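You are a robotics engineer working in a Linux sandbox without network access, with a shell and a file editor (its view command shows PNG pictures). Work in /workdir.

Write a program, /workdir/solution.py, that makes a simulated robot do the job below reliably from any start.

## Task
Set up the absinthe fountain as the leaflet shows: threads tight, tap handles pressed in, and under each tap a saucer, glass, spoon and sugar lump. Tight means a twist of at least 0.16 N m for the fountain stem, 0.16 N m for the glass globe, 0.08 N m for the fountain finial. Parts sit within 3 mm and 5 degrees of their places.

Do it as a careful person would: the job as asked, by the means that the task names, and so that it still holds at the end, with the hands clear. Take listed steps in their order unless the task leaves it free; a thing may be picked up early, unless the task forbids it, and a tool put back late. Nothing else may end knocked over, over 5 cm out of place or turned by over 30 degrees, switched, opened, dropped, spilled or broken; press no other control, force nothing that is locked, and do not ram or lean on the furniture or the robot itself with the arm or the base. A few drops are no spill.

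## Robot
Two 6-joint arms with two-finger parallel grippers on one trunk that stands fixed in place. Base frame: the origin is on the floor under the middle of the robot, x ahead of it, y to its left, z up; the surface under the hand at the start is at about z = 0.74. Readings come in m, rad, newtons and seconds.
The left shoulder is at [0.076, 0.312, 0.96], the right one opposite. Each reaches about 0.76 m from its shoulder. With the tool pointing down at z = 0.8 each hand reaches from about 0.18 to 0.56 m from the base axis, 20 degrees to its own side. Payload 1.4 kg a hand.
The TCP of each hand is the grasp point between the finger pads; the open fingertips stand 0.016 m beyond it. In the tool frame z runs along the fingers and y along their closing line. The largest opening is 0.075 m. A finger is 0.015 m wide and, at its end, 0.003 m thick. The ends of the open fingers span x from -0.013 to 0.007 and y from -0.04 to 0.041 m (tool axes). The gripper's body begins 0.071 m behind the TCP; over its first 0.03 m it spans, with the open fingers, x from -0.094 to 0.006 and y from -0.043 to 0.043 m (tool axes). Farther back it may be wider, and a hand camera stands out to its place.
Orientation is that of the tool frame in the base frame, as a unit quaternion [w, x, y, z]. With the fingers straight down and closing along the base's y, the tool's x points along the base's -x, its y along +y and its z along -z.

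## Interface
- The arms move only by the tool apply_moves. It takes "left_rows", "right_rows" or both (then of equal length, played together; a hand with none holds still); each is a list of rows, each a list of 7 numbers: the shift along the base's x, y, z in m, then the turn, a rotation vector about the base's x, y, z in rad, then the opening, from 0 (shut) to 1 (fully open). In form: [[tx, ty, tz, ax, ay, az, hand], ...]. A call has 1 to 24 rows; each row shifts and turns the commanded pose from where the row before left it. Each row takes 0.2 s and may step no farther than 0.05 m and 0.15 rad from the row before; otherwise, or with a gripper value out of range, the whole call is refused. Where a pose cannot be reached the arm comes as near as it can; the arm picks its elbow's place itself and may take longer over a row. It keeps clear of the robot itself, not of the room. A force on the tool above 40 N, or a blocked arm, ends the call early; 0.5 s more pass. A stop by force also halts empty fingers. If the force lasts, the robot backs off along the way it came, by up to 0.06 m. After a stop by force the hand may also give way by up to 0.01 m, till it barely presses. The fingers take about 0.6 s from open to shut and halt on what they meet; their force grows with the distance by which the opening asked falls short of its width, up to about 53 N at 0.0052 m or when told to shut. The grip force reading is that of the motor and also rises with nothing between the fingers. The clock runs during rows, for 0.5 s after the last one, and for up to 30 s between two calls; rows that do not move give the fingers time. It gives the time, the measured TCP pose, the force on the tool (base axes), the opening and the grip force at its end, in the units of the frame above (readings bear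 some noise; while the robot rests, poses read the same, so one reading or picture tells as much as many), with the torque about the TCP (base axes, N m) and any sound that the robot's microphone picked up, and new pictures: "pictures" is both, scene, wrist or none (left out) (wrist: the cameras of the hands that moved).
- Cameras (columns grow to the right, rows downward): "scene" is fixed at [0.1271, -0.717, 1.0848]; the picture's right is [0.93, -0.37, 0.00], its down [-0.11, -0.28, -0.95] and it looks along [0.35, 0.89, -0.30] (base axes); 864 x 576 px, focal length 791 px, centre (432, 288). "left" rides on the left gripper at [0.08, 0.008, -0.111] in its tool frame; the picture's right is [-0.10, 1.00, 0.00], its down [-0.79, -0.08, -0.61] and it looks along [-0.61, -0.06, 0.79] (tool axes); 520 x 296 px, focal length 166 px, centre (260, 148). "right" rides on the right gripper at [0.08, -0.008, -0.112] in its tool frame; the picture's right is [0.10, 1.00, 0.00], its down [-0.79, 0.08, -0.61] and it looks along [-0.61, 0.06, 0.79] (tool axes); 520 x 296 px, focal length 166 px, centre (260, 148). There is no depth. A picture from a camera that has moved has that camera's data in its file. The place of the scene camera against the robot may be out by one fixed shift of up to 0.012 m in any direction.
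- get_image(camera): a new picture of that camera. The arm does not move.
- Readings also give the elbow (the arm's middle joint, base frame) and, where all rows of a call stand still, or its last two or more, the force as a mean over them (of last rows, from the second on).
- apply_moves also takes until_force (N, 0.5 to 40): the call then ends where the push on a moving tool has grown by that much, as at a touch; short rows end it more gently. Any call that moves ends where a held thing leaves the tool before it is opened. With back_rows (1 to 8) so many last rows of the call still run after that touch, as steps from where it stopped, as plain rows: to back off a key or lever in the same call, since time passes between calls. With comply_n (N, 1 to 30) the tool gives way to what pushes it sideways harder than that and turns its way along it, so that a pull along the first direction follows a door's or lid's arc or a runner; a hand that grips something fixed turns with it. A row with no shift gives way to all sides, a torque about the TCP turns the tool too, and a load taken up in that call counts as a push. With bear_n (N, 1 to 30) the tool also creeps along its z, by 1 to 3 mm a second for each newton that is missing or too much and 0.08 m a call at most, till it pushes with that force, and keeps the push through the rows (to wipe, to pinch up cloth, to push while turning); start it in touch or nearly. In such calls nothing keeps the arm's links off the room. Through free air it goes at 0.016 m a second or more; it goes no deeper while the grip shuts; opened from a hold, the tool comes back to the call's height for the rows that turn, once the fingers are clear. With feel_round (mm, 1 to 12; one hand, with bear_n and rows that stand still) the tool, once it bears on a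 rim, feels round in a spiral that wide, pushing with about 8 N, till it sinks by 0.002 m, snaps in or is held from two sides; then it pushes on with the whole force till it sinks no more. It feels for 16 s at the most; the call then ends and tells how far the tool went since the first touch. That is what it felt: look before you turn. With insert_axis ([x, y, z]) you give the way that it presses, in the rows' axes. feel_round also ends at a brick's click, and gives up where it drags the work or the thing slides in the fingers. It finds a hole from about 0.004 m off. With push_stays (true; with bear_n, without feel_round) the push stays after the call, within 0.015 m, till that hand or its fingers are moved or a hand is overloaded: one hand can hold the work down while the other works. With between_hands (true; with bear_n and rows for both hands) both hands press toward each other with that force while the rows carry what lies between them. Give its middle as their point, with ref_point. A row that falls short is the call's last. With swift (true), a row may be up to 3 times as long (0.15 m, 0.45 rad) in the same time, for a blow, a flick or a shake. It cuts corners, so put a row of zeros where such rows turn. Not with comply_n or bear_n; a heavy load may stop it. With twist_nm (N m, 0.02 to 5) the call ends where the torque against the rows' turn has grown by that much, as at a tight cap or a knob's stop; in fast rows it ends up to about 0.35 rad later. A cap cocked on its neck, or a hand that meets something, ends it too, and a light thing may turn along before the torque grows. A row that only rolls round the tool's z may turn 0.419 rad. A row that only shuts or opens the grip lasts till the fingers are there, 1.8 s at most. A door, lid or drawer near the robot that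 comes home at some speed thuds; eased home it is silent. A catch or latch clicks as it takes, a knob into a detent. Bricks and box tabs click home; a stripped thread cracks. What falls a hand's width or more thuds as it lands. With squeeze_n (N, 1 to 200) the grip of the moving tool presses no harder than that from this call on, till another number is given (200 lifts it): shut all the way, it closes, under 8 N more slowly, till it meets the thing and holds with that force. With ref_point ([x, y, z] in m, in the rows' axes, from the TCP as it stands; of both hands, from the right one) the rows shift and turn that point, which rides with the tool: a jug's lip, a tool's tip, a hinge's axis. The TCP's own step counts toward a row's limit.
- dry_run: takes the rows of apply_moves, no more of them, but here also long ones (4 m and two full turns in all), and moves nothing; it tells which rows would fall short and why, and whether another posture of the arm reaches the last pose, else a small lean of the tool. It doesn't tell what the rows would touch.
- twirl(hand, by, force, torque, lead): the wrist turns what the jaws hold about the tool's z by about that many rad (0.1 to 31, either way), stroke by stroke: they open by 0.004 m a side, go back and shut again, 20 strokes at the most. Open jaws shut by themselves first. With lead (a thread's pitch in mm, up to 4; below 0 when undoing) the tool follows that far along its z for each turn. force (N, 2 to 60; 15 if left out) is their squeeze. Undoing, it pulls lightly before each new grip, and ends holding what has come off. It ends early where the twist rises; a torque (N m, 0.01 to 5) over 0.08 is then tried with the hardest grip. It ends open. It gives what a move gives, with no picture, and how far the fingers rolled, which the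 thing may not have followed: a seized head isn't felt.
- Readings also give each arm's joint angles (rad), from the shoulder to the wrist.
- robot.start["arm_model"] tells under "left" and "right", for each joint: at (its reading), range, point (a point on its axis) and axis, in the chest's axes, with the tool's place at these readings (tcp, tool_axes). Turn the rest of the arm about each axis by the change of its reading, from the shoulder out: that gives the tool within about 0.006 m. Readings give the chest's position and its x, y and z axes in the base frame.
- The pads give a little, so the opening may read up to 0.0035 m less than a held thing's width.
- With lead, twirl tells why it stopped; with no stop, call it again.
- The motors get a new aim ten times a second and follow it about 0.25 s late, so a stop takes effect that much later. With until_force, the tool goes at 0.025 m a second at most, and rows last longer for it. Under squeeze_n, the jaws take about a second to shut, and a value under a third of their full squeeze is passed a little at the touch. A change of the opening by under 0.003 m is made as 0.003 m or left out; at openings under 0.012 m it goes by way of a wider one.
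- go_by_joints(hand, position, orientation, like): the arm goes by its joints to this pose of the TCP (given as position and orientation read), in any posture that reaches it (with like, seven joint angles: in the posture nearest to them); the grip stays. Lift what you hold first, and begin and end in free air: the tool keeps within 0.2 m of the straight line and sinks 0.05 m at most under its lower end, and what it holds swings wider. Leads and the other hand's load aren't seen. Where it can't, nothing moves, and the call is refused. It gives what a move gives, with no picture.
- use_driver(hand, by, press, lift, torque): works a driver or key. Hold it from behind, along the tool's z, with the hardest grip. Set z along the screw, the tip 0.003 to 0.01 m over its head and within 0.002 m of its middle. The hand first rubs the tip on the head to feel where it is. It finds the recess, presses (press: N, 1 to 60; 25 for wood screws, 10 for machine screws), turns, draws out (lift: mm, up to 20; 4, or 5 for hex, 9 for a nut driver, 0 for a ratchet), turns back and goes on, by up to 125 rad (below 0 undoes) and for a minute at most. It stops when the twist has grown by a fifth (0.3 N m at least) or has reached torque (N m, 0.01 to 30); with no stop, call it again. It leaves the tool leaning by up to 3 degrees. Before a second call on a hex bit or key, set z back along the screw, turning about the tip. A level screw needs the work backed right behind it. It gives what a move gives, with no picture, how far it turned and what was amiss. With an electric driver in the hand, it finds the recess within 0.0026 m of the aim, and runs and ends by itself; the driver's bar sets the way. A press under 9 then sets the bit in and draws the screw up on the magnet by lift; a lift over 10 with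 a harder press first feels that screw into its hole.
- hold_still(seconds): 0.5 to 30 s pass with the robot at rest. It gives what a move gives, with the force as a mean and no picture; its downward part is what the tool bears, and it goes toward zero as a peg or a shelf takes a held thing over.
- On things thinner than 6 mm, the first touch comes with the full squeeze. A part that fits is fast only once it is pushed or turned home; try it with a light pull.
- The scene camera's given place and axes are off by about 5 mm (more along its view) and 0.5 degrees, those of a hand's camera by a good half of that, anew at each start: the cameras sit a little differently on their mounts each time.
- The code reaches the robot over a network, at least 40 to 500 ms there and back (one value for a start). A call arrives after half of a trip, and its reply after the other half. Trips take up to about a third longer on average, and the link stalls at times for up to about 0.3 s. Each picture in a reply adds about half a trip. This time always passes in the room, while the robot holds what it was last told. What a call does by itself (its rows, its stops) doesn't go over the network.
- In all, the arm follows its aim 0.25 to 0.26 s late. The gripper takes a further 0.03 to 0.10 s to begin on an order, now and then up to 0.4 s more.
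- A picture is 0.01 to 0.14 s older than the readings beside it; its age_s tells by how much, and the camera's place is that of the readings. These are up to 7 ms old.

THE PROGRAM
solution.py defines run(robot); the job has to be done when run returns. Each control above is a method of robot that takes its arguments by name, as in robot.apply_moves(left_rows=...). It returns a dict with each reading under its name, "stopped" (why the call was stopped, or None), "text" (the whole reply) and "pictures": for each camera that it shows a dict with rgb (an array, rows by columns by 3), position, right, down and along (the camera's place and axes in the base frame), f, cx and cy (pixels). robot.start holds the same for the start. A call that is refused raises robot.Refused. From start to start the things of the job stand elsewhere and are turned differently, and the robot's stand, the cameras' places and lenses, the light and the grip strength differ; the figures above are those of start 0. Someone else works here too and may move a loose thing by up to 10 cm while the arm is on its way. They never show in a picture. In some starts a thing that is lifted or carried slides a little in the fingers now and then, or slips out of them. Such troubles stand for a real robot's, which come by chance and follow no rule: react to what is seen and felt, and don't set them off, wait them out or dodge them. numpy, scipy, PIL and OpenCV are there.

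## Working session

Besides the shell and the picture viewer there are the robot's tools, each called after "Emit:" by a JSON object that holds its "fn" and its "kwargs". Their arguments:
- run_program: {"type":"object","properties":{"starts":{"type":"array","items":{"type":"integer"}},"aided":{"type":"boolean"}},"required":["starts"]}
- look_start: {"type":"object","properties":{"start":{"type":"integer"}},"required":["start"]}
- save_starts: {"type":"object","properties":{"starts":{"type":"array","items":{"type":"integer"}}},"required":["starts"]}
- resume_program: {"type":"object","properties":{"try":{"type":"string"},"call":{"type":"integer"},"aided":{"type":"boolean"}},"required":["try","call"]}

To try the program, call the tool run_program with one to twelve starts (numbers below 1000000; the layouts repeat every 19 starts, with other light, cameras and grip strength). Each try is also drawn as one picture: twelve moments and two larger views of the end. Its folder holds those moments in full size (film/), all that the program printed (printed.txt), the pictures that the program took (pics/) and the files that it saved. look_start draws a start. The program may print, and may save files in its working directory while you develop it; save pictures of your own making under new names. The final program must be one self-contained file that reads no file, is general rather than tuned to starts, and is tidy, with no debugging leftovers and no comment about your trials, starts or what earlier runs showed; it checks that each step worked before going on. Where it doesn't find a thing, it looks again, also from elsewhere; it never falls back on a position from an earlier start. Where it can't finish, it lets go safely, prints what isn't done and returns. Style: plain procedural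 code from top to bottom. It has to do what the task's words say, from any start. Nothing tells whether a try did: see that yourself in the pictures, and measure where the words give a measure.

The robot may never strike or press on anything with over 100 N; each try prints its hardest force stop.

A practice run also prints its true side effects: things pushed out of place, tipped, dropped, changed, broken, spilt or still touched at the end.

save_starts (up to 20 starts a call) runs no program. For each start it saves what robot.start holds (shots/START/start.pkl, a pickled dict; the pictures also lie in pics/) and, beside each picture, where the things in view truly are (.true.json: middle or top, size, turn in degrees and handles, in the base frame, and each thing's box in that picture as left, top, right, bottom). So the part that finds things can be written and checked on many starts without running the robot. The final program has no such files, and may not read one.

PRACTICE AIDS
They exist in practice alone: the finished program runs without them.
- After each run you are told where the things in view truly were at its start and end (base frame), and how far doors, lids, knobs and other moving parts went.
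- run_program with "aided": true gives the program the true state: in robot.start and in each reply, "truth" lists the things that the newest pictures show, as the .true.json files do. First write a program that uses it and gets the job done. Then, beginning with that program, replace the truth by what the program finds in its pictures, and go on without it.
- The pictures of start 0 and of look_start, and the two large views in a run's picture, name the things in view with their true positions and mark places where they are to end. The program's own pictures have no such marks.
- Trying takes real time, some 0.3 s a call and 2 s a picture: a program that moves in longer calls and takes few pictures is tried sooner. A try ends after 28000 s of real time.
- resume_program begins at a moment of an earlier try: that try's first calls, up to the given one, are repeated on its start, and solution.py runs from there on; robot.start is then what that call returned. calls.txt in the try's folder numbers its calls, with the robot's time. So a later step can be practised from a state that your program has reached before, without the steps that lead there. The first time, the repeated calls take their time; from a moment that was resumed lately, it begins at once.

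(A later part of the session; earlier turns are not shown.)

```bash
cd /workdir; cat src/head.py src/kin.py src/solid.py src/parts.py
```

```text
"""Sets up the absinthe fountain with two arms, guided by the hand cameras."""
from itertools import product
from types import SimpleNamespace as Bag

import cv2
import numpy as np
from scipy import linalg, ndimage, sparse
from scipy.spatial import ConvexHull
from scipy.spatial.transform import Rotation

cv2.setNumThreads(1)
rad = np.radians
norm = np.linalg.norm
rng = np.random.default_rng(0)
HANDS = ("left", "right")
SIDE = {"left": 1.0, "right": -1.0}
JOINTS = [0, 1, 3, 4, 5, 6]
Q_LOW = np.array([-2.583, -1.535, 0.035, -1.535, 0.035, -2.059])
Q_HIGH = np.array([3.019, 2.059, 3.054, 1.535, 3.106, 2.059])
SHOULDER_Z = 0.96
UPPER, FORE_X, FORE_Z, WRIST, PALM, CRANK = 0.264, 0.245, 0.06, 0.074, 0.1663, 0.044
EX, EY, EZ = np.eye(3)


def unit(v):
    v = np.asarray(v, float)
    return v / np.maximum(np.linalg.norm(v, axis=-1, keepdims=True), 1e-12)


def rot(v):
    return Rotation.from_rotvec(v).as_matrix()


def rotvec(R):
    return Rotation.from_matrix(R).as_rotvec()


def pose(R=np.eye(3), p=(0, 0, 0)):
    R, p = np.asarray(R, float), np.asarray(p, float)
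    T = np.zeros(np.broadcast_shapes(R.shape[:-2], p.shape[:-1]) + (4, 4))
    T[..., :3, :3], T[..., :3, 3], T[..., 3, 3] = R, p, 1
    return T


def inv(T):
    Rt = np.swapaxes(T[..., :3, :3], -1, -2)
    return pose(Rt, -(Rt @ T[..., :3, 3:])[..., 0])


def carry(T, pts):
    return np.asarray(pts) @ np.swapaxes(T[..., :3, :3], -1, -2) + T[..., None, :3, 3] if np.ndim(pts) > 1 else (T[..., :3, :3] @ pts) + T[..., :3, 3]


def turn_about(point, turn):
    R = rot(turn)
    return pose(R, point - R @ point)


def axis_turn(k, a):
    c, s = np.cos(a), np.sin(a)
    R = np.zeros(np.shape(a) + (3, 3))
    i, j = (k + 1) % 3, (k + 2) % 3
    R[..., k, k], R[..., i, i], R[..., j, j], R[..., i, j], R[..., j, i] = 1, c, c, -s, s
    return R


def links(hand, q):
    """Frames of the turret, upper arm, forearm, wrist, wrist yaw and tool for joint angles q."""
    q, s = np.asarray(q, float), SIDE[hand]
    A = pose(axis_turn(2, -s * q[..., 0]), (0.06, 0.3 * s, SHOULDER_Z))
    B = A @ pose(axis_turn(1, q[..., 1]), (0.02, 0, 0))
    C = B @ pose(axis_turn(1, q[..., 2] - np.pi / 2), (0, 0, UPPER))
    D = C @ pose(axis_turn(1, q[..., 3]), (FORE_X, 0, FORE_Z))
    E = D @ pose(axis_turn(2, s * (q[..., 4] - np.pi / 2)), (WRIST, 0, 0))
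    F = E @ pose(axis_turn(0, -s * q[..., 5])) @ pose([[0, 0, 1], [0, 1, 0], [-1, 0, 0]], (PALM, 0, -CRANK))
    return A, B, C, D, E, F


def fk(hand, q):
    return links(hand, q)[5]


def ik(hand, T):
    """Joint angles for tool poses, and by how much (rad) they stay inside the limits."""
    s = SIDE[hand]
    x, z = T[..., :3, 0], T[..., :3, 2]
    w = T[..., :3, 3] - PALM * z - CRANK * x - (0.06, 0.3 * s, SHOULDER_Z)
    yaw = np.arctan2(w[..., 1], w[..., 0])
    c, n = np.cos(yaw), np.sin(yaw)
    zr, zl = c * z[..., 0] + n * z[..., 1], c * z[..., 1] - n * z[..., 0]
    swing, pitch = np.arcsin(np.clip(zl, -1, 1)), np.arctan2(-z[..., 2], zr)
    pitch = np.where(pitch < -2.0, pitch + 2 * np.pi, pitch)
    r = np.hypot(w[..., 0], w[..., 1]) - 0.02 - WRIST * np.cos(pitch)
    h = w[..., 2] + WRIST * np.sin(pitch)
    fore = np.hypot(FORE_X, FORE_Z)
    bend = (r * r + h * h - UPPER ** 2 - fore ** 2) / (2 * UPPER * fore)
    elbow = np.arccos(np.clip(bend, -1, 1))
    q2 = np.arctan2(r, h) - np.arctan2(fore * np.sin(elbow), UPPER + fore * np.cos(elbow))
    q3 = elbow + np.arctan2(FORE_Z, FORE_X)
    E = axis_turn(2, yaw) @ axis_turn(1, pitch) @ axis_turn(2, swing)
    local = (np.swapaxes(E, -1, -2) @ x[..., None])[..., 0]
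    roll = np.arctan2(local[..., 1], -local[..., 2])
    q = np.stack([-s * yaw, q2, q3, pitch - q2 - q3 + np.pi / 2, np.pi / 2 + s * swing, -s * roll], -1)
    room = np.minimum(q - Q_LOW, Q_HIGH - q).min(-1)
    return q, np.minimum(room, np.where(bend < 1, elbow, (1 - bend) * 10))


def tool_frame(z, y):
    z = unit(z)
    x = unit(np.cross(y, z))
    return np.stack([x, np.cross(z, x), np.broadcast_to(z, x.shape)], -1)


def aim(azimuth, pitch, roll=0.0):
    """Tool orientation pointing along an azimuth, pitched below the level; roll 0 has the camera underneath."""
    return axis_turn(2, azimuth) @ axis_turn(1, np.asarray(pitch) + np.pi / 2) @ axis_turn(2, roll)
STRIDES = np.linspace(0, 1, 20)[1:] ** 1.5


def at(x=0, y=0, z=0, turn=(0, 0, 0)):
    """A pose from mm and a rotation vector in degrees."""
    return pose(rot(rad(turn)), np.array([x, y, z]) / 1000)


def lathe(profile, material, place=np.eye(4), solid=True, inside_from=99):
    """A solid of revolution from its outline, given as (radius, height) in mm, counterclockwise.

    Its links are pairs of surface points with their normals; a contour crosses those that turn away from the eye.
    The stretches of the outline from inside_from on show no contour.
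    """
    outline = np.array(profile, float) / 1000
    ends = np.roll(outline, -1, 0)
    low, top, cell = np.array([0, outline[:, 1].min() - 0.006]), outline.max(0), 0.0004
    grid = np.stack(np.meshgrid(*[np.arange(a, b + 0.006, cell) for a, b in zip(low, top)], indexing="ij"), -1)
    distance, inside = np.full(grid.shape[:2], np.inf), np.zeros(grid.shape[:2], bool)
    spacing = np.clip(top[0] / 9, 0.0012, 0.0035)
    normals = unit(ends - outline)[:, ::-1] * (1, -1)
    rings = []
    for k, (a, b) in enumerate(zip(outline, ends)):
        if a[1] != b[1]:
            inside ^= ((a[1] > grid[..., 1]) != (b[1] > grid[..., 1])) & (
                grid[..., 0] < a[0] + (grid[..., 1] - a[1]) * (b[0] - a[0]) / (b[1] - a[1]))
        if a[0] + b[0] > 0:
            along = np.clip((grid - a) @ (b - a) / ((b - a) @ (b - a)), 0, 1)
            distance = np.minimum(distance, norm(grid - a - along[..., None] * (b - a), axis=-1))
            first, last = [unit(normals[k] + n * (n @ normals[k] > 0.8)) for n in (normals[k - 1], normals[(k + 1) % len(normals)])]
            if k < inside_from:
                rings.append(np.linspace(np.r_[a, first], np.r_[b, last], int(norm(b - a) / spacing) + 2))
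    rings = np.concatenate(rings + [rings[0][:1]] * int(outline[:, 0].min() > 0 and inside_from > len(outline)))
    turn = np.linspace(0, 2 * np.pi, int(2 * np.pi * top[0] / spacing) + 7)
    c, s = np.cos(turn)[:, None], np.sin(turn)[:, None]
    r, z, nr, nz = rings.T
    mesh = np.stack([r * c, r * s, z + 0 * c, nr * c, nr * s, nz + 0 * c], -1)
    links = np.concatenate([np.concatenate([mesh[1:, :-1], mesh[1:, 1:]], -1).reshape(-1, 12),
                            np.concatenate([mesh[:-1], mesh[1:]], -1).reshape(-1, 12)])
    links = links[(norm(links[:, :6] - links[:, 6:], axis=1) > 1e-6) & (norm(links[:, :2], axis=1) > 1e-4)]
    return Bag(planes=None, place=place, material=material, solid=solid, links=links, skin=mesh[1:].reshape(-1, 6),
               table=np.float32(np.where(inside, -distance, distance)), low=low, cell=cell,
               box=np.array([[-top[0], -top[0], outline[:, 1].min()], [top[0], top[0], top[1]]]))


def hull(corners, material, place=np.eye(4), solid=True):
    """A convex solid from its corners in mm."""
    corners = np.array(corners, float) / 1000
    body = ConvexHull(corners)
    spacing = np.clip(np.ptp(corners, axis=0).max() / 60, 0.0015, 0.02)
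    links, skin = [], []
    for k, (face, neighbours) in enumerate(zip(body.simplices, body.neighbors)):
        normal = body.equations[k, :3]
        for corner, neighbour in enumerate(neighbours):
            a, b = corners[np.delete(face, corner)]
            if neighbour > k and normal @ body.equations[neighbour, :3] < 0.9999:
                count = int(norm(b - a) / spacing) + 1
                links += [np.r_[p, normal, p, body.equations[neighbour, :3]] for p in a + np.outer(np.arange(count) + 0.5, b - a) / count]
        count = int(norm(np.cross(*(corners[face[1:]] - corners[face[0]]))) / (3 * spacing) ** 2) + 1
        skin.append(np.c_[rng.dirichlet(np.ones(3), count) @ corners[face], np.tile(normal, (count, 1))])
    links = np.array(links)
    return Bag(planes=np.unique(body.equations.round(6), axis=0), place=place, material=material, solid=solid, links=links,
               skin=np.concatenate(skin + [np.c_[links[:, :3], unit(links[:, 3:6] + links[:, 9:])]]),
               box=np.array([corners.min(0), corners.max(0)]))


def slab(outline, bottom, top, material, place=np.eye(4)):
    return hull([(x, y, z) for x, y in outline for z in (bottom, top)], material, place)


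def block(low, high, material, place=np.eye(4)):
    return slab([(x, y) for x in (low[0], high[0]) for y in (low[1], high[1])], low[2], high[2], material, place)


def rod(radius, bottom, top, material, place=np.eye(4), solid=True):
    return lathe([(0, bottom), (radius, bottom), (radius, top), (0, top)], material, place, solid)


def piece_distance(piece, p):
    if piece.planes is not None:
        outside = np.sqrt(np.maximum(np.maximum(piece.box[0] - p, p - piece.box[1]), 0) ** 2 @ np.ones(3))
        inside = (piece.planes[:, :3] @ p.T + piece.planes[:, 3:]).max(0)
        return np.where(outside > 0, np.maximum(outside, inside), inside)
    r, z = np.sqrt(p[:, 0] ** 2 + p[:, 1] ** 2) / piece.cell, (p[:, 2] - piece.low[1]) / piece.cell
    i, j = np.minimum(r, len(piece.table) - 1), np.clip(z, 0, piece.table.shape[1] - 1)
    near, beyond = piece.table[(i + 0.5).astype(int), (j + 0.5).astype(int)], np.sqrt((r - i) ** 2 + (z - j) ** 2) * piece.cell
    return np.where(beyond > 0, np.sqrt(beyond * (beyond + 0.012) + near ** 2), near)


def pieces_distance(pieces, points):
    return np.min([piece_distance(p, (points - p.place[:3, 3]) @ p.place[:3, :3]) for p in pieces if p.solid] + [np.ones(len(points))], 0)


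def thinned(points, spacing):
    """Indices that keep one of the points in each cell of a grid."""
    cells = np.floor(points / spacing).astype(np.int64)
    return np.unique(cells @ 10007 ** np.arange(points.shape[1]), return_index=True)[1]


def shape(*pieces, **traits):
    """Joins pieces; what lies buried in another piece is left out of the links and the skin."""
    links, skins, materials, paints = [], [], [], []
    for piece in pieces:
        R, rest = piece.place[:3, :3], [p for p in pieces if p is not piece]
        alike = [p for p in rest if p.material == piece.material]
        own = (piece.links.reshape(-1, 3) @ R.T).reshape(-1, 4, 3) + np.outer((1, 0, 1, 0), piece.place[:3, 3])
        lean = 0.0005 * (own[:, 1] - own[:, 3])
        kept = (pieces_distance(rest, own[:, 0]) > -0.0004) & (
            np.minimum(pieces_distance(alike, own[:, 0] + lean), pieces_distance(alike, own[:, 0] - lean)) > -0.0002)
        links.append(own[kept])
        materials += [piece.material] * kept.sum()
        skin = np.c_[carry(piece.place, piece.skin[:, :3]), piece.skin[:, 3:] @ R.T]
        skins.append(skin[(pieces_distance(rest, skin[:, :3] + 0.001 * skin[:, 3:]) > 0) & piece.solid])
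        paints += [piece.material] * len(skins[-1])
    links, skin = np.concatenate(links), np.concatenate(skins)
    box = np.array([f(np.r_[links[:, 0], skin[:, :3]], 0) for f in (np.min, np.max)])
    size = norm(box[1] - box[0]) / 2
    few = thinned(skin[:, :3], np.clip(size / 9, 0.003, 0.008))
    crease = (norm(links[:, 0] - links[:, 2], axis=1) < 1e-6) & ((links[:, 1] * links[:, 3]).sum(1) < 0.85)
    tangents = np.concatenate([links[:, 1::2], -(links[:, ::2] * links[:, 1::2]).sum(2, keepdims=True)], 2)
    return Bag(pieces=pieces, links=np.float32(links), tangents=np.float32(tangents.transpose(1, 2, 0)).copy(), crease=crease, materials=np.array(materials), skin=skin[few, :3],
               normals=skin[few, 3:], paints=np.array(paints)[few], centre=box.mean(0), size=size,
               corners=np.stack(np.meshgrid(*box.T), -1).reshape(-1, 3), **traits)


def opaque(form, place, slack=0.0004):
    """The pieces of a shape that can hide something, each with its place and by how much it counts as thinner."""
    return [(piece, place @ piece.place, slack) for piece in form.pieces if piece.solid and piece.material != GLASS]


def blocked(screens, points, eye):
    """Which of the points some opaque pieces hide from the eye."""
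    result = np.zeros(len(points), bool)
    for piece, frame, slack in screens:
        p, way = ((points - frame[:3, 3]) @ frame[:3, :3]).T, ((eye - points) @ frame[:3, :3]).T + 1e-12
        if piece.planes is None:
            a, b = (piece.box[0, :, None] + slack - p) / way, (piece.box[1, :, None] - slack - p) / way
            enter, leave = np.minimum(a, b).max(0, initial=0), np.maximum(a, b).min(0, initial=1)
        else:
            slope = piece.planes[:, :3] @ way
            cuts = -(piece.planes[:, :3] @ p + piece.planes[:, 3:] + slack) / slope
            enter, leave = np.where(slope < 0, cuts, 0).max(0, initial=0), np.where(slope >= 0, cuts, 1).min(0, initial=1)
        hit = np.nonzero((enter < leave) & ~result)[0]
        if piece.planes is None and len(hit):
            steps = enter[hit, None] + (leave - enter)[hit, None] * STRIDES
            inner = piece_distance(piece, (p[:, hit, None] + steps * way[:, hit, None]).reshape(3, -1).T)
            hit = hit[inner.reshape(steps.shape).min(1) < -slack]
        result[hit] = True
    return result


def contour(form, place, eye):
    """Points on the edges that an eye sees of a shape: their outward normals, materials, and which are on an outline."""
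    local = (eye - place[:3, 3]) @ place[:3, :3]
    a, b = np.float32([*local, 1]) @ form.tangents
    outline = (a > 0) != (b > 0)
    found = np.nonzero(outline | form.crease & ((a > 0) | (form.materials == GLASS)))[0]
    (p, n, q, m), a, b, outline = form.links[found].transpose(1, 0, 2), a[found], b[found], outline[found]
    share = np.where(outline, a / np.where(outline, a - b, 1), 0)[:, None]
    points = p + share * (q - p)
    normals = np.where(outline[:, None], n + share * (m - n), np.cross(np.cross(n, m), local - points))
    return carry(place, points), unit(normals) @ place[:3, :3].T, form.materials[found], outline
GOLD, STEEL, GLASS, WHITE, WOOD, RED, BLUE, BLACK, GREY = range(9)
ALONG_X = (0, 90, 0)
FINGER_CORNERS = [(x, y, z) for z, back, thick in ((16, -9, 3), (-40, -60, 19), (-52, -94, 24), (-68, -94, 24))
                  for x in (6, back) for y in (0, thick)]
FINGERS = {side: shape(hull(np.multiply(FINGER_CORNERS, (1, side, 1)), GREY)) for side in (1, -1)}
HAND_BODY = shape(block((-94, -45, -100), (4, 45, -66), GREY), rod(32, -170, -100, GREY, at(-44)))


def hand_parts(opening):
    return [(form, at(y=500 * side * opening)) for side, form in FINGERS.items()] + [(HAND_BODY, np.eye(4))]


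def tap(side):
    turn = at(turn=(0, 0, 90 - 90 * side))
    return [rod(4.9, 15, 79, GOLD, turn @ at(z=9.2, turn=ALONG_X)),
            lathe([(0, 0), (7.4, 0), (9.3, 3), (9.3, 22.4), (5.8, 22.4), (4.8, 21.4), (4.8, 8), (0, 8)], GOLD, turn @ at(86)),
            rod(3, 93, 111, GOLD, turn @ at(z=9.5, turn=ALONG_X)),
            rod(3, -1, 11, GOLD, turn @ at(111, 0, 9.2, (0, 135, 0))),
            rod(3, -11.8, 3, GOLD, turn @ at(118))]


def edgeless(piece):
    piece.links = piece.links[:0]
    return piece


def part(*pieces, folds=0, mass=0.0, balance=None, rests=((0, 0, 0),)):
    """A kind of thing, upright as it is assembled.

    Folds counts its like turns about the upright (0: round), and balance is the height of its centre of weight in mm.
    Rests are the ways it lies on the table, each a tilt and a spin in degrees and the height of its support in mm.
    """
    form = shape(*pieces, folds=folds, mass=mass, rests=[])
    form.weight_at = form.skin.mean(0) if balance is None else balance / 1000 * EZ
    for tilt, spin, height in rests:
        turned = at(turn=(0, tilt, 0)) @ at(turn=(0, 0, spin))
        low = carry(turned, form.links[:, 0])[:, 2].min()
        form.rests.append(pose(p=np.r_[-carry(turned, form.centre)[:2], height / 1000 - low]) @ turned)
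    return form


SHAPES = {
    "leaflet": part(block((0, -210, 0), (2, 210, 304), WHITE, at(z=1, turn=(0, 30, 0))),
                    edgeless(block((2, -210, 0), (192, 210, 1), GREY)),
                    edgeless(hull([(x, y, z) for x, z in ((4, 0), (124, 208), (192, 0)) for y in (-126, 126)], GREY)), folds=1),
    "plinth": part(block((-175, -62.5, 0), (175, 62.5, 20), WHITE),
                   lathe([(0, 20), (3.7, 20), (3.7, 30.5), (2.9, 31.5), (2.9, 33), (0, 33)], GOLD),
                   *[lathe([(36.2, 15), (37.2, 15), (37.2, 20), (36.2, 20)], STEEL, at(x), solid=False) for x in (-117.5, 117.5)],
                   folds=2),
    "stem": part(lathe([(4.4, 0), (22.9, 0), (22.9, 5), (15.7, 10), (10.9, 18), (8.9, 30), (9.2, 50), (13.4, 70), (15.5, 90),
                        (13.3, 110), (9.9, 135), (8.5, 160), (8.3, 190), (14.4, 200), (14.4, 210), (4.2, 210), (4.2, 237), (3, 240),
                        (0, 240), (0, 14), (4.4, 14)], GOLD), mass=0.46, balance=96, rests=((0, 0, 0), (92.4, 0, 0))),
    "bar": part(lathe([(5.2, 0), (15.5, 0), (17.8, 3.5), (17.8, 15), (16.3, 18.4), (5.2, 18.4)], GOLD), *tap(1), *tap(-1),
                folds=2, mass=0.19, rests=((0, 0, 19.7),)),
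    "bar stand": part(block((-60, -23.5, 0), (60, 23.5, 15.3), WOOD), rod(15.8, 15.3, 31.5, WOOD), folds=2),
    "washer": part(lathe([(5.4, 0), (15.9, 0), (15.9, 3), (5.4, 3)], RED), mass=0.003, rests=((0, 0, 16), (0, 0, 0))),
    "washer stand": part(lathe([(0, 0), (21.8, 0), (21.8, 6), (8.7, 6), (8.7, 16), (4, 16), (4, 23), (0, 23)], WOOD)),
    "globe": part(lathe([(5, 0), (25, 0), (25, 4), (21, 7), (29, 16), (0, 16), (0, 12), (5, 12)], GOLD),
                  lathe([(29, 16), (42, 30), (52.5, 52), (55, 72), (50.5, 98), (40.5, 116), (31, 129), (33, 140), (30, 140),
                         (28, 128), (37.5, 114.5), (47.3, 97), (51.7, 72), (49.3, 53), (39.5, 32), (28, 20)], GLASS, inside_from=15),
                  mass=0.43, balance=52, rests=((0, 0, 0), (66, 0, 0))),
    "handle": part(lathe([(0, 0), (3.7, 0), (4.5, 1), (4.5, 13.7), (7.9, 13.7), (7.9, 17), (0, 17)], GOLD),
                   block((-10.8, -2.7, 17), (10.8, 2.7, 35), BLACK), folds=2, mass=0.015, rests=((105, 90, 0), (0, 0, 4.3))),
    "holder": part(block((-51.5, -20, 0), (51.5, 20, 18), WOOD), folds=2),
    "guard": part(lathe([(0, 0), (25, 0), (25, 3), (2.9, 4.5), (2.9, 101), (6.7, 101), (6.7, 112.6), (0, 112.6)], STEEL), mass=0.06),
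    "lid": part(lathe([(0, 0), (27.8, 0), (27.8, 7.6), (36.2, 7.6), (36.2, 15.6), (28, 21.5), (14, 26.6), (2.2, 28), (2.2, 36.6),
                       (0, 36.6)], GOLD), mass=0.14),
    "finial": part(lathe([(2.4, 0), (9.1, 0), (9.1, 3.2), (6.6, 7), (10.8, 12.2), (10.8, 22.5), (4.7, 30), (0, 33), (0, 10),
                          (2.4, 10)], GOLD), mass=0.04, rests=((90, 0, 0), (0, 0, 0))),
    "saucer": part(lathe([(0, 0), (34.5, 0), (35.5, 5), (50, 15.6), (48.6, 17.8), (33.5, 7.5), (32.5, 4.3), (0, 4.3)], WHITE),
                   lathe([(50, 15.6), (52.3, 15.6), (52.3, 18.2), (48.6, 18.2)], BLUE), mass=0.12),
    "glass": part(lathe([(0, 0), (31, 0), (31, 2.5), (10, 7), (7.5, 12), (7.5, 26), (11, 34), (19.5, 42), (22, 54), (19.7, 64), (28, 80),
                         (34, 125), (32, 125), (25, 80), (15, 60), (0, 42)], GLASS, inside_from=12), mass=0.21, balance=58),
    "spoon": part(slab([(47.5, 0), (19.7, 21), (-27.4, 21), (-42.7, 4.6), (-42.7, -4.6), (-27.4, -21), (19.7, -21)], 0, 2, STEEL),
                  slab([(-40, 4.6), (-108, 6.6), (-111.3, 3), (-111.3, -3), (-108, -6.6), (-40, -4.6)], 0, 2, STEEL),
                  folds=1, mass=0.025, rests=((0, 0, 12), (0, 0, 0))),
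    "rack": part(block((40, -75, 0), (50, 75, 12), WOOD), block((-50, -75, 0), (-40, 75, 12), WOOD),
                 block((-42, -8, 0), (42, 8, 4), WOOD), folds=2),
    "sugar": part(block((-7.8, -7.8, 0), (7.8, 7.8, 16), WHITE), folds=4, mass=0.004, rests=((0, 0, 4), (0, 0, 0))),
    "dish": part(lathe([(0, 0), (34.4, 0), (39, 7.5), (37, 8.2), (32.6, 4), (0, 4)], STEEL)),
}
SHAPES["crowned lid"] = part(*SHAPES["lid"].pieces, Bag(**{**vars(SHAPES["finial"].pieces[0]), "place": at(z=28)}), mass=0.18)
BALL = part(lathe([(56 * np.sin(a), 56 - 56 * np.cos(a)) for a in np.linspace(0, np.pi, 13)], GLASS), rests=((0, 0, 0), (0, 0, 13)))
KEEP_OFF = shape(block((-130, -130, -200), (130, 130, 0), GREY))
TABLE_HALF = np.array([0.25, 0.6])
TABLE = shape(block((-250, -600, -30), (250, 600, 0), GREY))
SURROUNDINGS = shape(block((-250, -1300, -300), (250, 600, 0), GREY), block((252, -1500, -300), (600, 1500, 900), GREY),
                     block((218, -1500, 70), (260, 1500, 115), GREY), block((-250, -1300, 0), (250, -680, 200), GREY))
```

```bash
cd /workdir; cat src/arm.py src/plan.py
```

```text
STIFFNESS = np.array([80.0, 80.0, 80.0, 10.0, 10.0, 10.0])
STICTION = np.array([2.5, 3.5, 3.5, 3.5, 3.0, 2.5]) * 1e-3
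LINK_MASSES = [(1, 1.47, (0, 0, 0.132)), (2, 0.98, (0.12, 0, 0.054)), (3, 0.47, (0.06, 0, 0)),
               (4, 0.4, (0, 0, 0)), (5, 0.7, (-0.035, 0, -0.09))]
MAX_GAP = 0.075
MAX_LAG = 0.075

S = Bag(robot=None, now=None, table=None, aim={}, gap={}, sag={}, held={}, offset={}, flex={}, mount={}, things={}, fields={}, grips={},
        adrift=set())


class Trouble(Exception):
    """A step did not go as planned and has to be tried again."""


class Impasse(Exception):
    """A step cannot be done."""


def jacobian(hand, q, point=None):
    """Turn (first three rows) and shift of a point riding on the tool, for each joint."""
    frames, s = links(hand, q), SIDE[hand]
    point = frames[5][..., :3, 3] if point is None else point
    axes = np.stack([k * f[..., :3, i] for f, i, k in zip(frames, (2, 1, 1, 1, 2, 2), (-s, 1, 1, 1, s, -s))], -2)
    origins = np.stack([frames[k][..., :3, 3] for k in (0, 1, 2, 3, 4, 4)], -2)
    return np.swapaxes(np.concatenate([axes, np.cross(axes, point[..., None, :] - origins)], -1), -1, -2)


def own_torque(hand, q):
    frames, torque = links(hand, q), np.zeros(np.shape(q))
    for k, mass, centre in LINK_MASSES:
        torque[..., :k + 1] -= 9.81 * mass * jacobian(hand, q, carry(frames[k], np.array(centre, float)))[..., 5, :k + 1]
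    return torque


def weight_torque(hand, q, form, places):
    return -9.81 * form.mass * jacobian(hand, q, carry(places, form.weight_at))[..., 5, :]


def load_torque(hand, q):
    held = S.held[hand]
    return weight_torque(hand, q, held.shape, fk(hand, q) @ held.in_hand) if held else np.zeros(np.shape(q))


def told_joints(hand, q, torque):
    """The joint command at which the true angles are q, under outside torques."""
    return q - S.offset[hand] - S.flex[hand] * (own_torque(hand, q - S.offset[hand]) + torque) - torque / STIFFNESS


def read_joints(hand):
    q = np.array(S.now[hand + "_joint angles"])[JOINTS]
    J = jacobian(hand, q)[3:]
    return q + J.T @ np.linalg.solve(J @ J.T + 0.05 * np.eye(3), S.now[hand + "_position"] - fk(hand, q)[:3, 3])


def borne_torque(hand):
    """The torques that bend an arm now: its own weight, and what holds the joints off their command."""
    q = read_joints(hand)
    return own_torque(hand, q) + STIFFNESS * (q - aimed(hand))


def joints(hand):
    return read_joints(hand) + S.offset[hand] + S.flex[hand] * borne_torque(hand)


def tool(hand):
    return fk(hand, joints(hand))


def gap(hand):
    return S.now[hand + "_finger_gap"]


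def call(name, **arguments):
    S.now = getattr(S.robot, name)(**arguments)
    return S.now


def motor_aim(hand, q, push=0.0, point=None):
    """The joint command that holds the true joint angles q against the load, and pushes down at a point."""
    return told_joints(hand, q, load_torque(hand, q) + push * jacobian(hand, q, point)[..., 5, :]) + S.sag[hand]


def rows_to(hand, aims, gaps):
    """Rows that lead to joint commands, rounded as the robot rounds them, and the commanded pose after them."""
    T, rows = S.aim[hand], []
    for goal, opening in zip(fk(hand, np.clip(aims, Q_LOW + 0.02, Q_HIGH - 0.02)), np.broadcast_to(gaps, len(aims))):
        shift, turn = np.round([goal[:3, 3] - T[:3, 3], rotvec(goal[:3, :3] @ T[:3, :3].T)], 4)
        rows.append([*shift, *turn, np.clip(opening / MAX_GAP, 0, 1)])
        T = pose(rot(turn) @ T[:3, :3], T[:3, 3] + shift)
    return np.array(rows).tolist(), T


def let_go(thing):
    thing.pose, thing.since = tool(thing.hand) @ thing.in_hand, S.now["clock"]
    S.held[thing.hand] = thing.hand = None


def lose(thing, why):
    thing.lost, thing.absent = True, bool(thing.hand)
    if thing.hand:
        let_go(thing)
    raise Trouble(f"the {thing.name} {why}")


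def send(hand, aims, gaps=None, **options):
    """Plays a list of joint commands, one for each row; tells why it stopped early, if it did."""
    gaps = S.gap[hand] if gaps is None else np.asarray(gaps, float)
    rows, T = rows_to(hand, np.atleast_2d(aims), gaps)
    call("apply_moves", **{hand + "_rows": rows}, pictures="none", **options)
    S.aim[hand], S.gap[hand] = T, float(np.ravel(gaps)[-1])
    stopped, held = S.now["stopped"] or "fell short" * ("short" in S.now["text"]), S.held[hand]
    if stopped:
        q = read_joints(hand)
        S.aim[hand], S.sag[hand] = fk(hand, q - S.now[hand + "_force"] @ jacobian(hand, q)[3:] / STIFFNESS), np.zeros(6)
        S.adrift.add(hand)
    if held and ("left the tool" in stopped or gap(hand) < min(0.4 * held.grip.width, 0.004)):
        lose(held, "slipped out of the fingers")
    return stopped


def find_aim(hand):
    """A stop resets an arm's command; in free air that command can be told from where the arm hangs."""
    if hand in S.adrift:
        q = read_joints(hand)
        S.aim[hand] = fk(hand, q - load_torque(hand, q) / STIFFNESS)
        S.adrift.remove(hand)


def held_back(hand, point):
    """How far a point on the tool is kept from where the command and the load would put it."""
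    q = read_joints(hand)
    return jacobian(hand, q, carry(fk(hand, q), point))[3:] @ (aimed(hand) + load_torque(hand, q) / STIFFNESS - q)


def aimed(hand):
    return ik(hand, S.aim[hand])[0]


def follow(hand, path, speed=1.0, push=0.0, point=None):
    """Moves through true joint angles, easing in and out; speed 1 is about 0.17 m a second."""
    path = np.concatenate([aimed(hand)[None], motor_aim(hand, np.atleast_2d(path), push, point)])
    fine = np.concatenate([np.linspace(a, b, 12, endpoint=False) for a, b in zip(path, path[1:])] + [path[-1:]])
    T = fk(hand, fine)
    turn = np.linalg.norm(rotvec(T[1:, :3, :3] @ np.swapaxes(T[:-1, :3, :3], 1, 2)), axis=1)
    cost = np.maximum(np.linalg.norm(np.diff(T[:, :3, 3], axis=0), axis=1) / 0.034, turn / 0.135)
    far = np.r_[0, np.cumsum(np.maximum(cost, np.abs(np.diff(fine, axis=0)).max(1) / 0.16) + 1e-9)] / speed
    legs = int(np.ceil(far[-1] / 21))
    for leg in range(legs):
        count = int(np.ceil(far[-1] / legs)) + 2
        pace = np.minimum(1, np.minimum(np.arange(1, count + 1), np.arange(count, 0, -1)) / 2.5)
        at = (leg + np.cumsum(pace) / pace.sum()) * far[-1] / legs
        aims = np.stack([np.interp(at, far, fine[:, j]) for j in range(6)], 1)
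        step = np.diff(np.r_[aimed(hand)[None], aims], axis=0)
        stopped = send(hand, aims + STICTION * np.tanh(np.cumsum(step[::-1], 0)[::-1] / 0.004) * (speed < 0.6))
        if stopped:
            return stopped
    return None


def nudge(hand, goal, point, step):
    """Adds a step to the joint command, and with it what a point that rides on the tool still lacks of its place at the goal."""
    q = joints(hand)
    here = carry(fk(hand, q), point)
    J = jacobian(hand, q, here)[3:]
    lack = carry(fk(hand, goal), point) - here - J @ step
    step = step + np.r_[np.linalg.solve(J[:, :3].T @ J[:, :3] + 0.002 * np.eye(3), 0.9 * J[:, :3].T @ lack), 0, 0, 0]
    send(hand, [aimed(hand) + np.clip(step, -0.04, 0.04)] * 2)


def settle(hand, goal, point=np.zeros(3), tolerance=0.0008, tries=7):
    """Brings a point that rides on the tool precisely to where it is at the goal's true joint angles; gives up if something is in the way."""
    for turn in range(tries):
        q = joints(hand)
        miss, step = carry(fk(hand, goal), point) - carry(fk(hand, q), point), (goal - q) * (np.abs(goal - q) > 0.012)
        if norm(miss) < tolerance * (1 + turn / 10) and np.abs(step).max() < 0.025:
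            break
        if held_back(hand, point) @ unit(miss) > 0.011:
            log("  settle blocked", miss * 1000, held_back(hand, point) * 1000, felt(hand))  # dev
            follow(hand, q, 0.25)
            return False
        nudge(hand, goal, point, step)
    S.sag[hand] = S.sag[hand] + aimed(hand) - motor_aim(hand, goal)
    return True
FINGER_LAYERS = [(14.5, -9, 3), (10.5, -12, 4), (6, -16, 5), (0.5, -21, 6.5), (-6, -27, 8.5), (-14, -35, 11),
                 (-24, -44, 14), (-36, -58, 18), (-50, -90, 24), (-62, -94, 24)]
FINGER_BALLS = np.array([(x, thick / 2, z, thick / 2) for z, back, thick in FINGER_LAYERS
                         for x in np.linspace(6 - thick / 2, back + thick / 2, 5 if z > -45 else 7)]) / 1000
PALM_BALLS = np.array([(x, y, -82, 17) for x in (-9, -32, -56, -79) for y in (-32, -11, 11, 32)]
                      + [(-44, 0, z, 35) for z in (-110, -135, -160)] + [(-82, 0, -105, 19)]
                      + [(x, 0, -120, 10) for x in (-4, 10, 24, 38, 52, 66)]) / 1000
ARM_BALLS = [(1, [(0, 0, z, 0.045) for z in (0.08, 0.14, 0.2)] + [(0, 0, UPPER, 0.058)]),
             (2, [(x, 0, FORE_Z, 0.043) for x in (0.05, 0.1, 0.15, 0.2)] + [(FORE_X, 0, FORE_Z, 0.047)]),
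             (3, [(0.035, 0, 0.02, 0.044), (WRIST, 0, 0.058, 0.047), (WRIST, 0, 0.005, 0.046)])]
ARM_COUNT = sum(len(balls) for _, balls in ARM_BALLS)
HAND_RADII = np.r_[FINGER_BALLS[:, 3], FINGER_BALLS[:, 3], PALM_BALLS[:, 3], 0.023]
RADII = np.r_[[ball[3] for _, balls in ARM_BALLS for ball in balls], HAND_RADII]
JOINT_REACH = np.array([0.55, 0.6, 0.45, 0.28, 0.2, 0.13])


def hand_balls(hand, opening):
    """The middles of balls that fill the gripper and its camera, in the tool frame."""
    finger = FINGER_BALLS[:, :3] + np.multiply.outer(opening, EY / 2)[..., None, :]
    body = np.r_[PALM_BALLS[:, :3], [(0.088, 0.008 * SIDE[hand], -0.121)]]
    return np.concatenate([finger, finger * (1, -1, 1), np.broadcast_to(body, finger.shape[:-2] + body.shape)], -2)


def arm_balls(hand, q, opening):
    frames = links(hand, q)
    return np.concatenate([carry(frames[k], np.array(b)[:, :3]) for k, b in ARM_BALLS] + [carry(frames[5], hand_balls(hand, opening))], -2)


def other(hand):
    return HANDS[hand == "left"]


def world_pose(thing):
    return thing.pose if thing.hand is None else tool(thing.hand) @ thing.in_hand


def room_for(points, radii, skip=(), cap=0.03):
    """Least distance from each row of balls to the things in the room."""
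    flat, sizes = points.reshape(-1, 3), np.broadcast_to(radii, points.shape[:-1]).ravel()
    least = np.full(len(flat), cap)
    low, high = flat.T - sizes - cap, flat.T + sizes + cap
    lowest, highest = low.min(1), high.max(1)
    for name, thing in S.things.items():
        if name in skip or thing.absent:
            continue
        corners = carry(thing.pose, thing.shape.corners)
        a, b = corners.min(0), corners.max(0)
        if (a < highest).all() and (b > lowest).all():
            near = np.nonzero((low[2] < b[2]) & (high[1] > a[1]) & (low[1] < b[1]) & (high[0] > a[0]) & (low[0] < b[0]) & (high[2] > a[2]))[0]
            local = (flat[near] - thing.pose[:3, 3]) @ thing.pose[:3, :3]
            least[near] = np.minimum(least[near], pieces_distance(thing.shape.pieces, local) - sizes[near])
    return least.reshape(points.shape[:-1]).min(-1)


def room_between(points, radii, others):
    """Least distance from each row of balls to the balls of the other arm."""
    flat = points.reshape(-1, 3)
    least = np.full(len(flat), np.inf)
    near = np.nonzero(((flat > others.min(0) - 0.15) & (flat < others.max(0) + 0.15)).all(1))[0]
    for some in np.array_split(near, len(near) // 8000 + 1):
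        square = (flat[some] ** 2).sum(1) + (others ** 2).sum(1)[:, None] - 2 * others @ flat[some].T
        least[some] = (np.sqrt(np.maximum(square, 0)) - RADII[:, None]).min(0)
    return (least.reshape(points.shape[:-1]) - radii).min(-1)


def clearance(hand, q, opening=None, skip=(), load=True, partner=True):
    """Room left round an arm and what it holds, for each row of true joint angles."""
    q, held = np.atleast_2d(q), S.held[hand]
    points = arm_balls(hand, q, max(S.gap[hand], gap(hand)) if opening is None else opening)
    skip = tuple(skip) + ((held.name,) if held else ())
    x, y, z = np.moveaxis(points[:, ARM_COUNT:], -1, 0)
    body = np.minimum(np.hypot(x - 0.06, y - 0.3 * SIDE[hand]) - 0.05, x - np.where(z < 0.87, 0.14, 0.09))
    result = np.minimum(room_for(points, RADII, skip), (body - HAND_RADII).min(1))
    cargo = carry(fk(hand, q) @ held.in_hand, held.shape.skin) if held and load else None
    if cargo is not None:
        result = np.minimum(result, np.minimum(room_for(cargo, 0.0, skip), cargo[..., 0].min(1) - 0.14))
    if partner:
        others = arm_balls(other(hand), joints(other(hand)), gap(other(hand)))
        result = np.minimum(result, room_between(points, RADII, others))
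        if cargo is not None:
            result = np.minimum(result, room_between(cargo[:, ::3], 0.002, others))
    return result


def within_limits(q):
    return np.minimum(q - Q_LOW, Q_HIGH - q).min(-1) - 0.03


def laden_room(hand, q, form, places):
    """The room that is left when a load makes the arm sag: an arm too far off its command counts as blocked."""
    told = told_joints(hand, q, weight_torque(hand, q, form, places))
    return np.minimum(within_limits(told), 12 * (MAX_LAG - norm(fk(hand, told)[..., :3, 3] - fk(hand, q)[..., :3, 3], axis=-1)))


def solve(hand, T):
    """True joint angles for true tool poses, with the room that the limits leave (below 0: out of reach)."""
    q, inside = ik(hand, T)
    stretch = np.where(inside < np.minimum(q - Q_LOW, Q_HIGH - q).min(-1), inside, 1.0)
    room = np.minimum(within_limits(q - S.offset[hand]), np.minimum(stretch, q[..., 2] - 0.36))
    held = S.held[hand]
    return q, np.minimum(room, laden_room(hand, q, held.shape, T @ held.in_hand)) if held else room


def between(a, b, step=0.012):
    return np.linspace(a, b, int(np.abs(b - a) @ JOINT_REACH / step) + 2)


def route(hand, goal, margin, skip):
    """A path of joint angles from where the arm is to the goal that keeps clear of everything known, or None."""
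    start = joints(hand)
    ends = fk(hand, np.array([start, goal]))[:, :3, 3]
    tight = np.minimum(clearance(hand, [start, goal], skip=skip) - 0.002, margin)

    def free(a, b):
        line = between(a, b)
        for q in (line[len(line) // 8::4], line):
            away = norm(fk(hand, q)[:, None, :3, 3] - ends, axis=-1) + 0.05 * np.abs(q[:, None] - [start, goal]).max(-1)
            if (clearance(hand, q, skip=skip) < np.minimum((tight + 0.15 * away).min(1), margin)).any():
                return False
        return True

    if free(start, goal):
        return np.array([goal])
    trees = [[(start, None)], [(goal, None)]]
    for turn in range(200):
        grown, facing = trees[turn % 2], trees[1 - turn % 2]
        seed = grown[rng.integers(len(grown))][0] if turn % 4 < 2 or turn < 12 else (start + goal) / 2
        T = fk(hand, seed)
        scatter = rng.choice([0.3, 1.0, 2.0])
        shift = rng.normal(size=3) * 0.03 * scatter + rng.uniform(0, 0.1) * EZ - rng.uniform(0, 0.08) * T[:3, 2]
        q, inside = solve(hand, pose(rot(rng.normal(size=3) * 0.15 * scatter) @ T[:3, :3], T[:3, 3] + shift))
        if inside < 0 or clearance(hand, q, skip=skip)[0] < min(tight.min() + 0.003, margin):
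            continue
        nearest = min(grown, key=lambda node: np.abs(node[0] - q) @ JOINT_REACH)
        if not free(nearest[0], q):
            continue
        grown.append((q, nearest))
        for link in sorted(facing, key=lambda node: np.abs(node[0] - q) @ JOINT_REACH)[:2]:
            if free(q, link[0]):
                halves = [[], []]
                for half, node in zip(halves, (grown[-1], link) if turn % 2 == 0 else (link, grown[-1])):
                    while node:
                        half.append(node[0])
                        node = node[1]
                path = halves[0][::-1] + halves[1]
                for i in range(len(path) - 2, 0, -1):
                    if free(path[i - 1], path[i + 1]):
                        del path[i]
                return np.array(path[1:])
    return None


def plan_route(hand, goal, margin, skip=()):
    paths = (route(hand, goal, share * margin, skip) for share in (1, 0.65, 0.4))
    return next((path for path in paths if path is not None), None)


def go(hand, path, speed=1.0):
    find_aim(hand)
    S.sag[hand] = np.zeros(6)
    stopped = follow(hand, path, speed)
    if stopped and norm(tool(hand)[:3, 3] - fk(hand, path[-1])[:3, 3]) > 0.02:
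        raise Trouble(f"the {hand} arm was held up: {stopped}")


def travel(hand, goal, speed=1.0, margin=0.02, skip=()):
    """Moves by a clear route to true joint angles."""
    find_aim(hand)
    path = plan_route(hand, goal, margin, skip)
    if path is None:
        raise Trouble(f"no clear way for the {hand} arm")
    go(hand, path, speed)


def shifted(T, shifts):
    return pose(T[:3, :3], T[:3, 3] + shifts)


def way_out(hand, T, opening, loaded=False, skip=()):
    """The best short straight way by which the tool, or what it holds, gets clear from a tight place.

    It gives the shifts along that way and a cost, or None.
    """
    back = -T[:3, 2]
    ways = [unit(back + k * up()) * length for k in (0, 0.5, 1.5, 50) for length in (0.03, 0.055)]
    ways += [unit(back + k * T[:3, 0]) * 0.04 for k in (-0.7, 0.7)]
    if loaded:
        ways = ways[2:8] + [length * (axis_turn(2, a) @ unit((1, 0, rise))) for a in np.arange(12) * np.pi / 6
                            for rise, length in ((0.08, 0.06), (0.3, 0.1), (1, 0.06))]
    share = np.array([0.06, 0.15, 0.3, 0.45, 0.6, 0.8, 1])
    shifts = np.array(ways)[:, None] * share[:, None] + loaded * 0.002 * up()
    first = clearance(hand, solve(hand, T)[0], opening, skip, partner=False)[0]
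    q, reach = solve(hand, shifted(T, shifts))
    for some in np.split(np.arange(len(ways)), [6] if loaded else []):
        some = some[reach[some].min(1) > 0]
        if len(some):
            room = clearance(hand, q[some].reshape(-1, 6), opening, skip, partner=False).reshape(len(some), -1)
            cost = 60 * (0.02 - np.minimum(room[:, -1], 0.02)) + 100 * (0.008 - np.minimum(room, 0.008)).mean(1) + 3 * norm(shifts[some, -1], axis=1)
            cost[(room.min(1) < min(first - 0.001, 0.002)) | (room[:, -1] < 0.006)] = np.inf
            if cost.min() < (1.0 if loaded and some[0] < 6 else np.inf):
                return Bag(shifts=shifts[some[cost.argmin()]], cost=cost.min())
    return None


def add_thing(name, form, place):
    S.things[name] = Bag(name=name, kind=name.rstrip(" 12"), shape=form, pose=place, hand=None, in_hand=None, grip=None, since=0.0,
                         parent=None, seat=None, lost=False, absent=False, misses=0, off=np.zeros(3))
    return S.things[name]


def hand_mask(view):
    """Where the hand hides the room in its own camera's picture."""
    mask = np.zeros(view.rgb.shape[:2], np.uint8)
    pixels, depth = project(view, carry(view.tool, hand_balls(view.hand, view.gap)[:-7]))
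    for (u, v), d, r in zip(pixels, depth, HAND_RADII):
        cv2.circle(mask, (int(u), int(v)), int((r + 0.002) / d * view.f * 1.1), 1, -1)
    return mask
```

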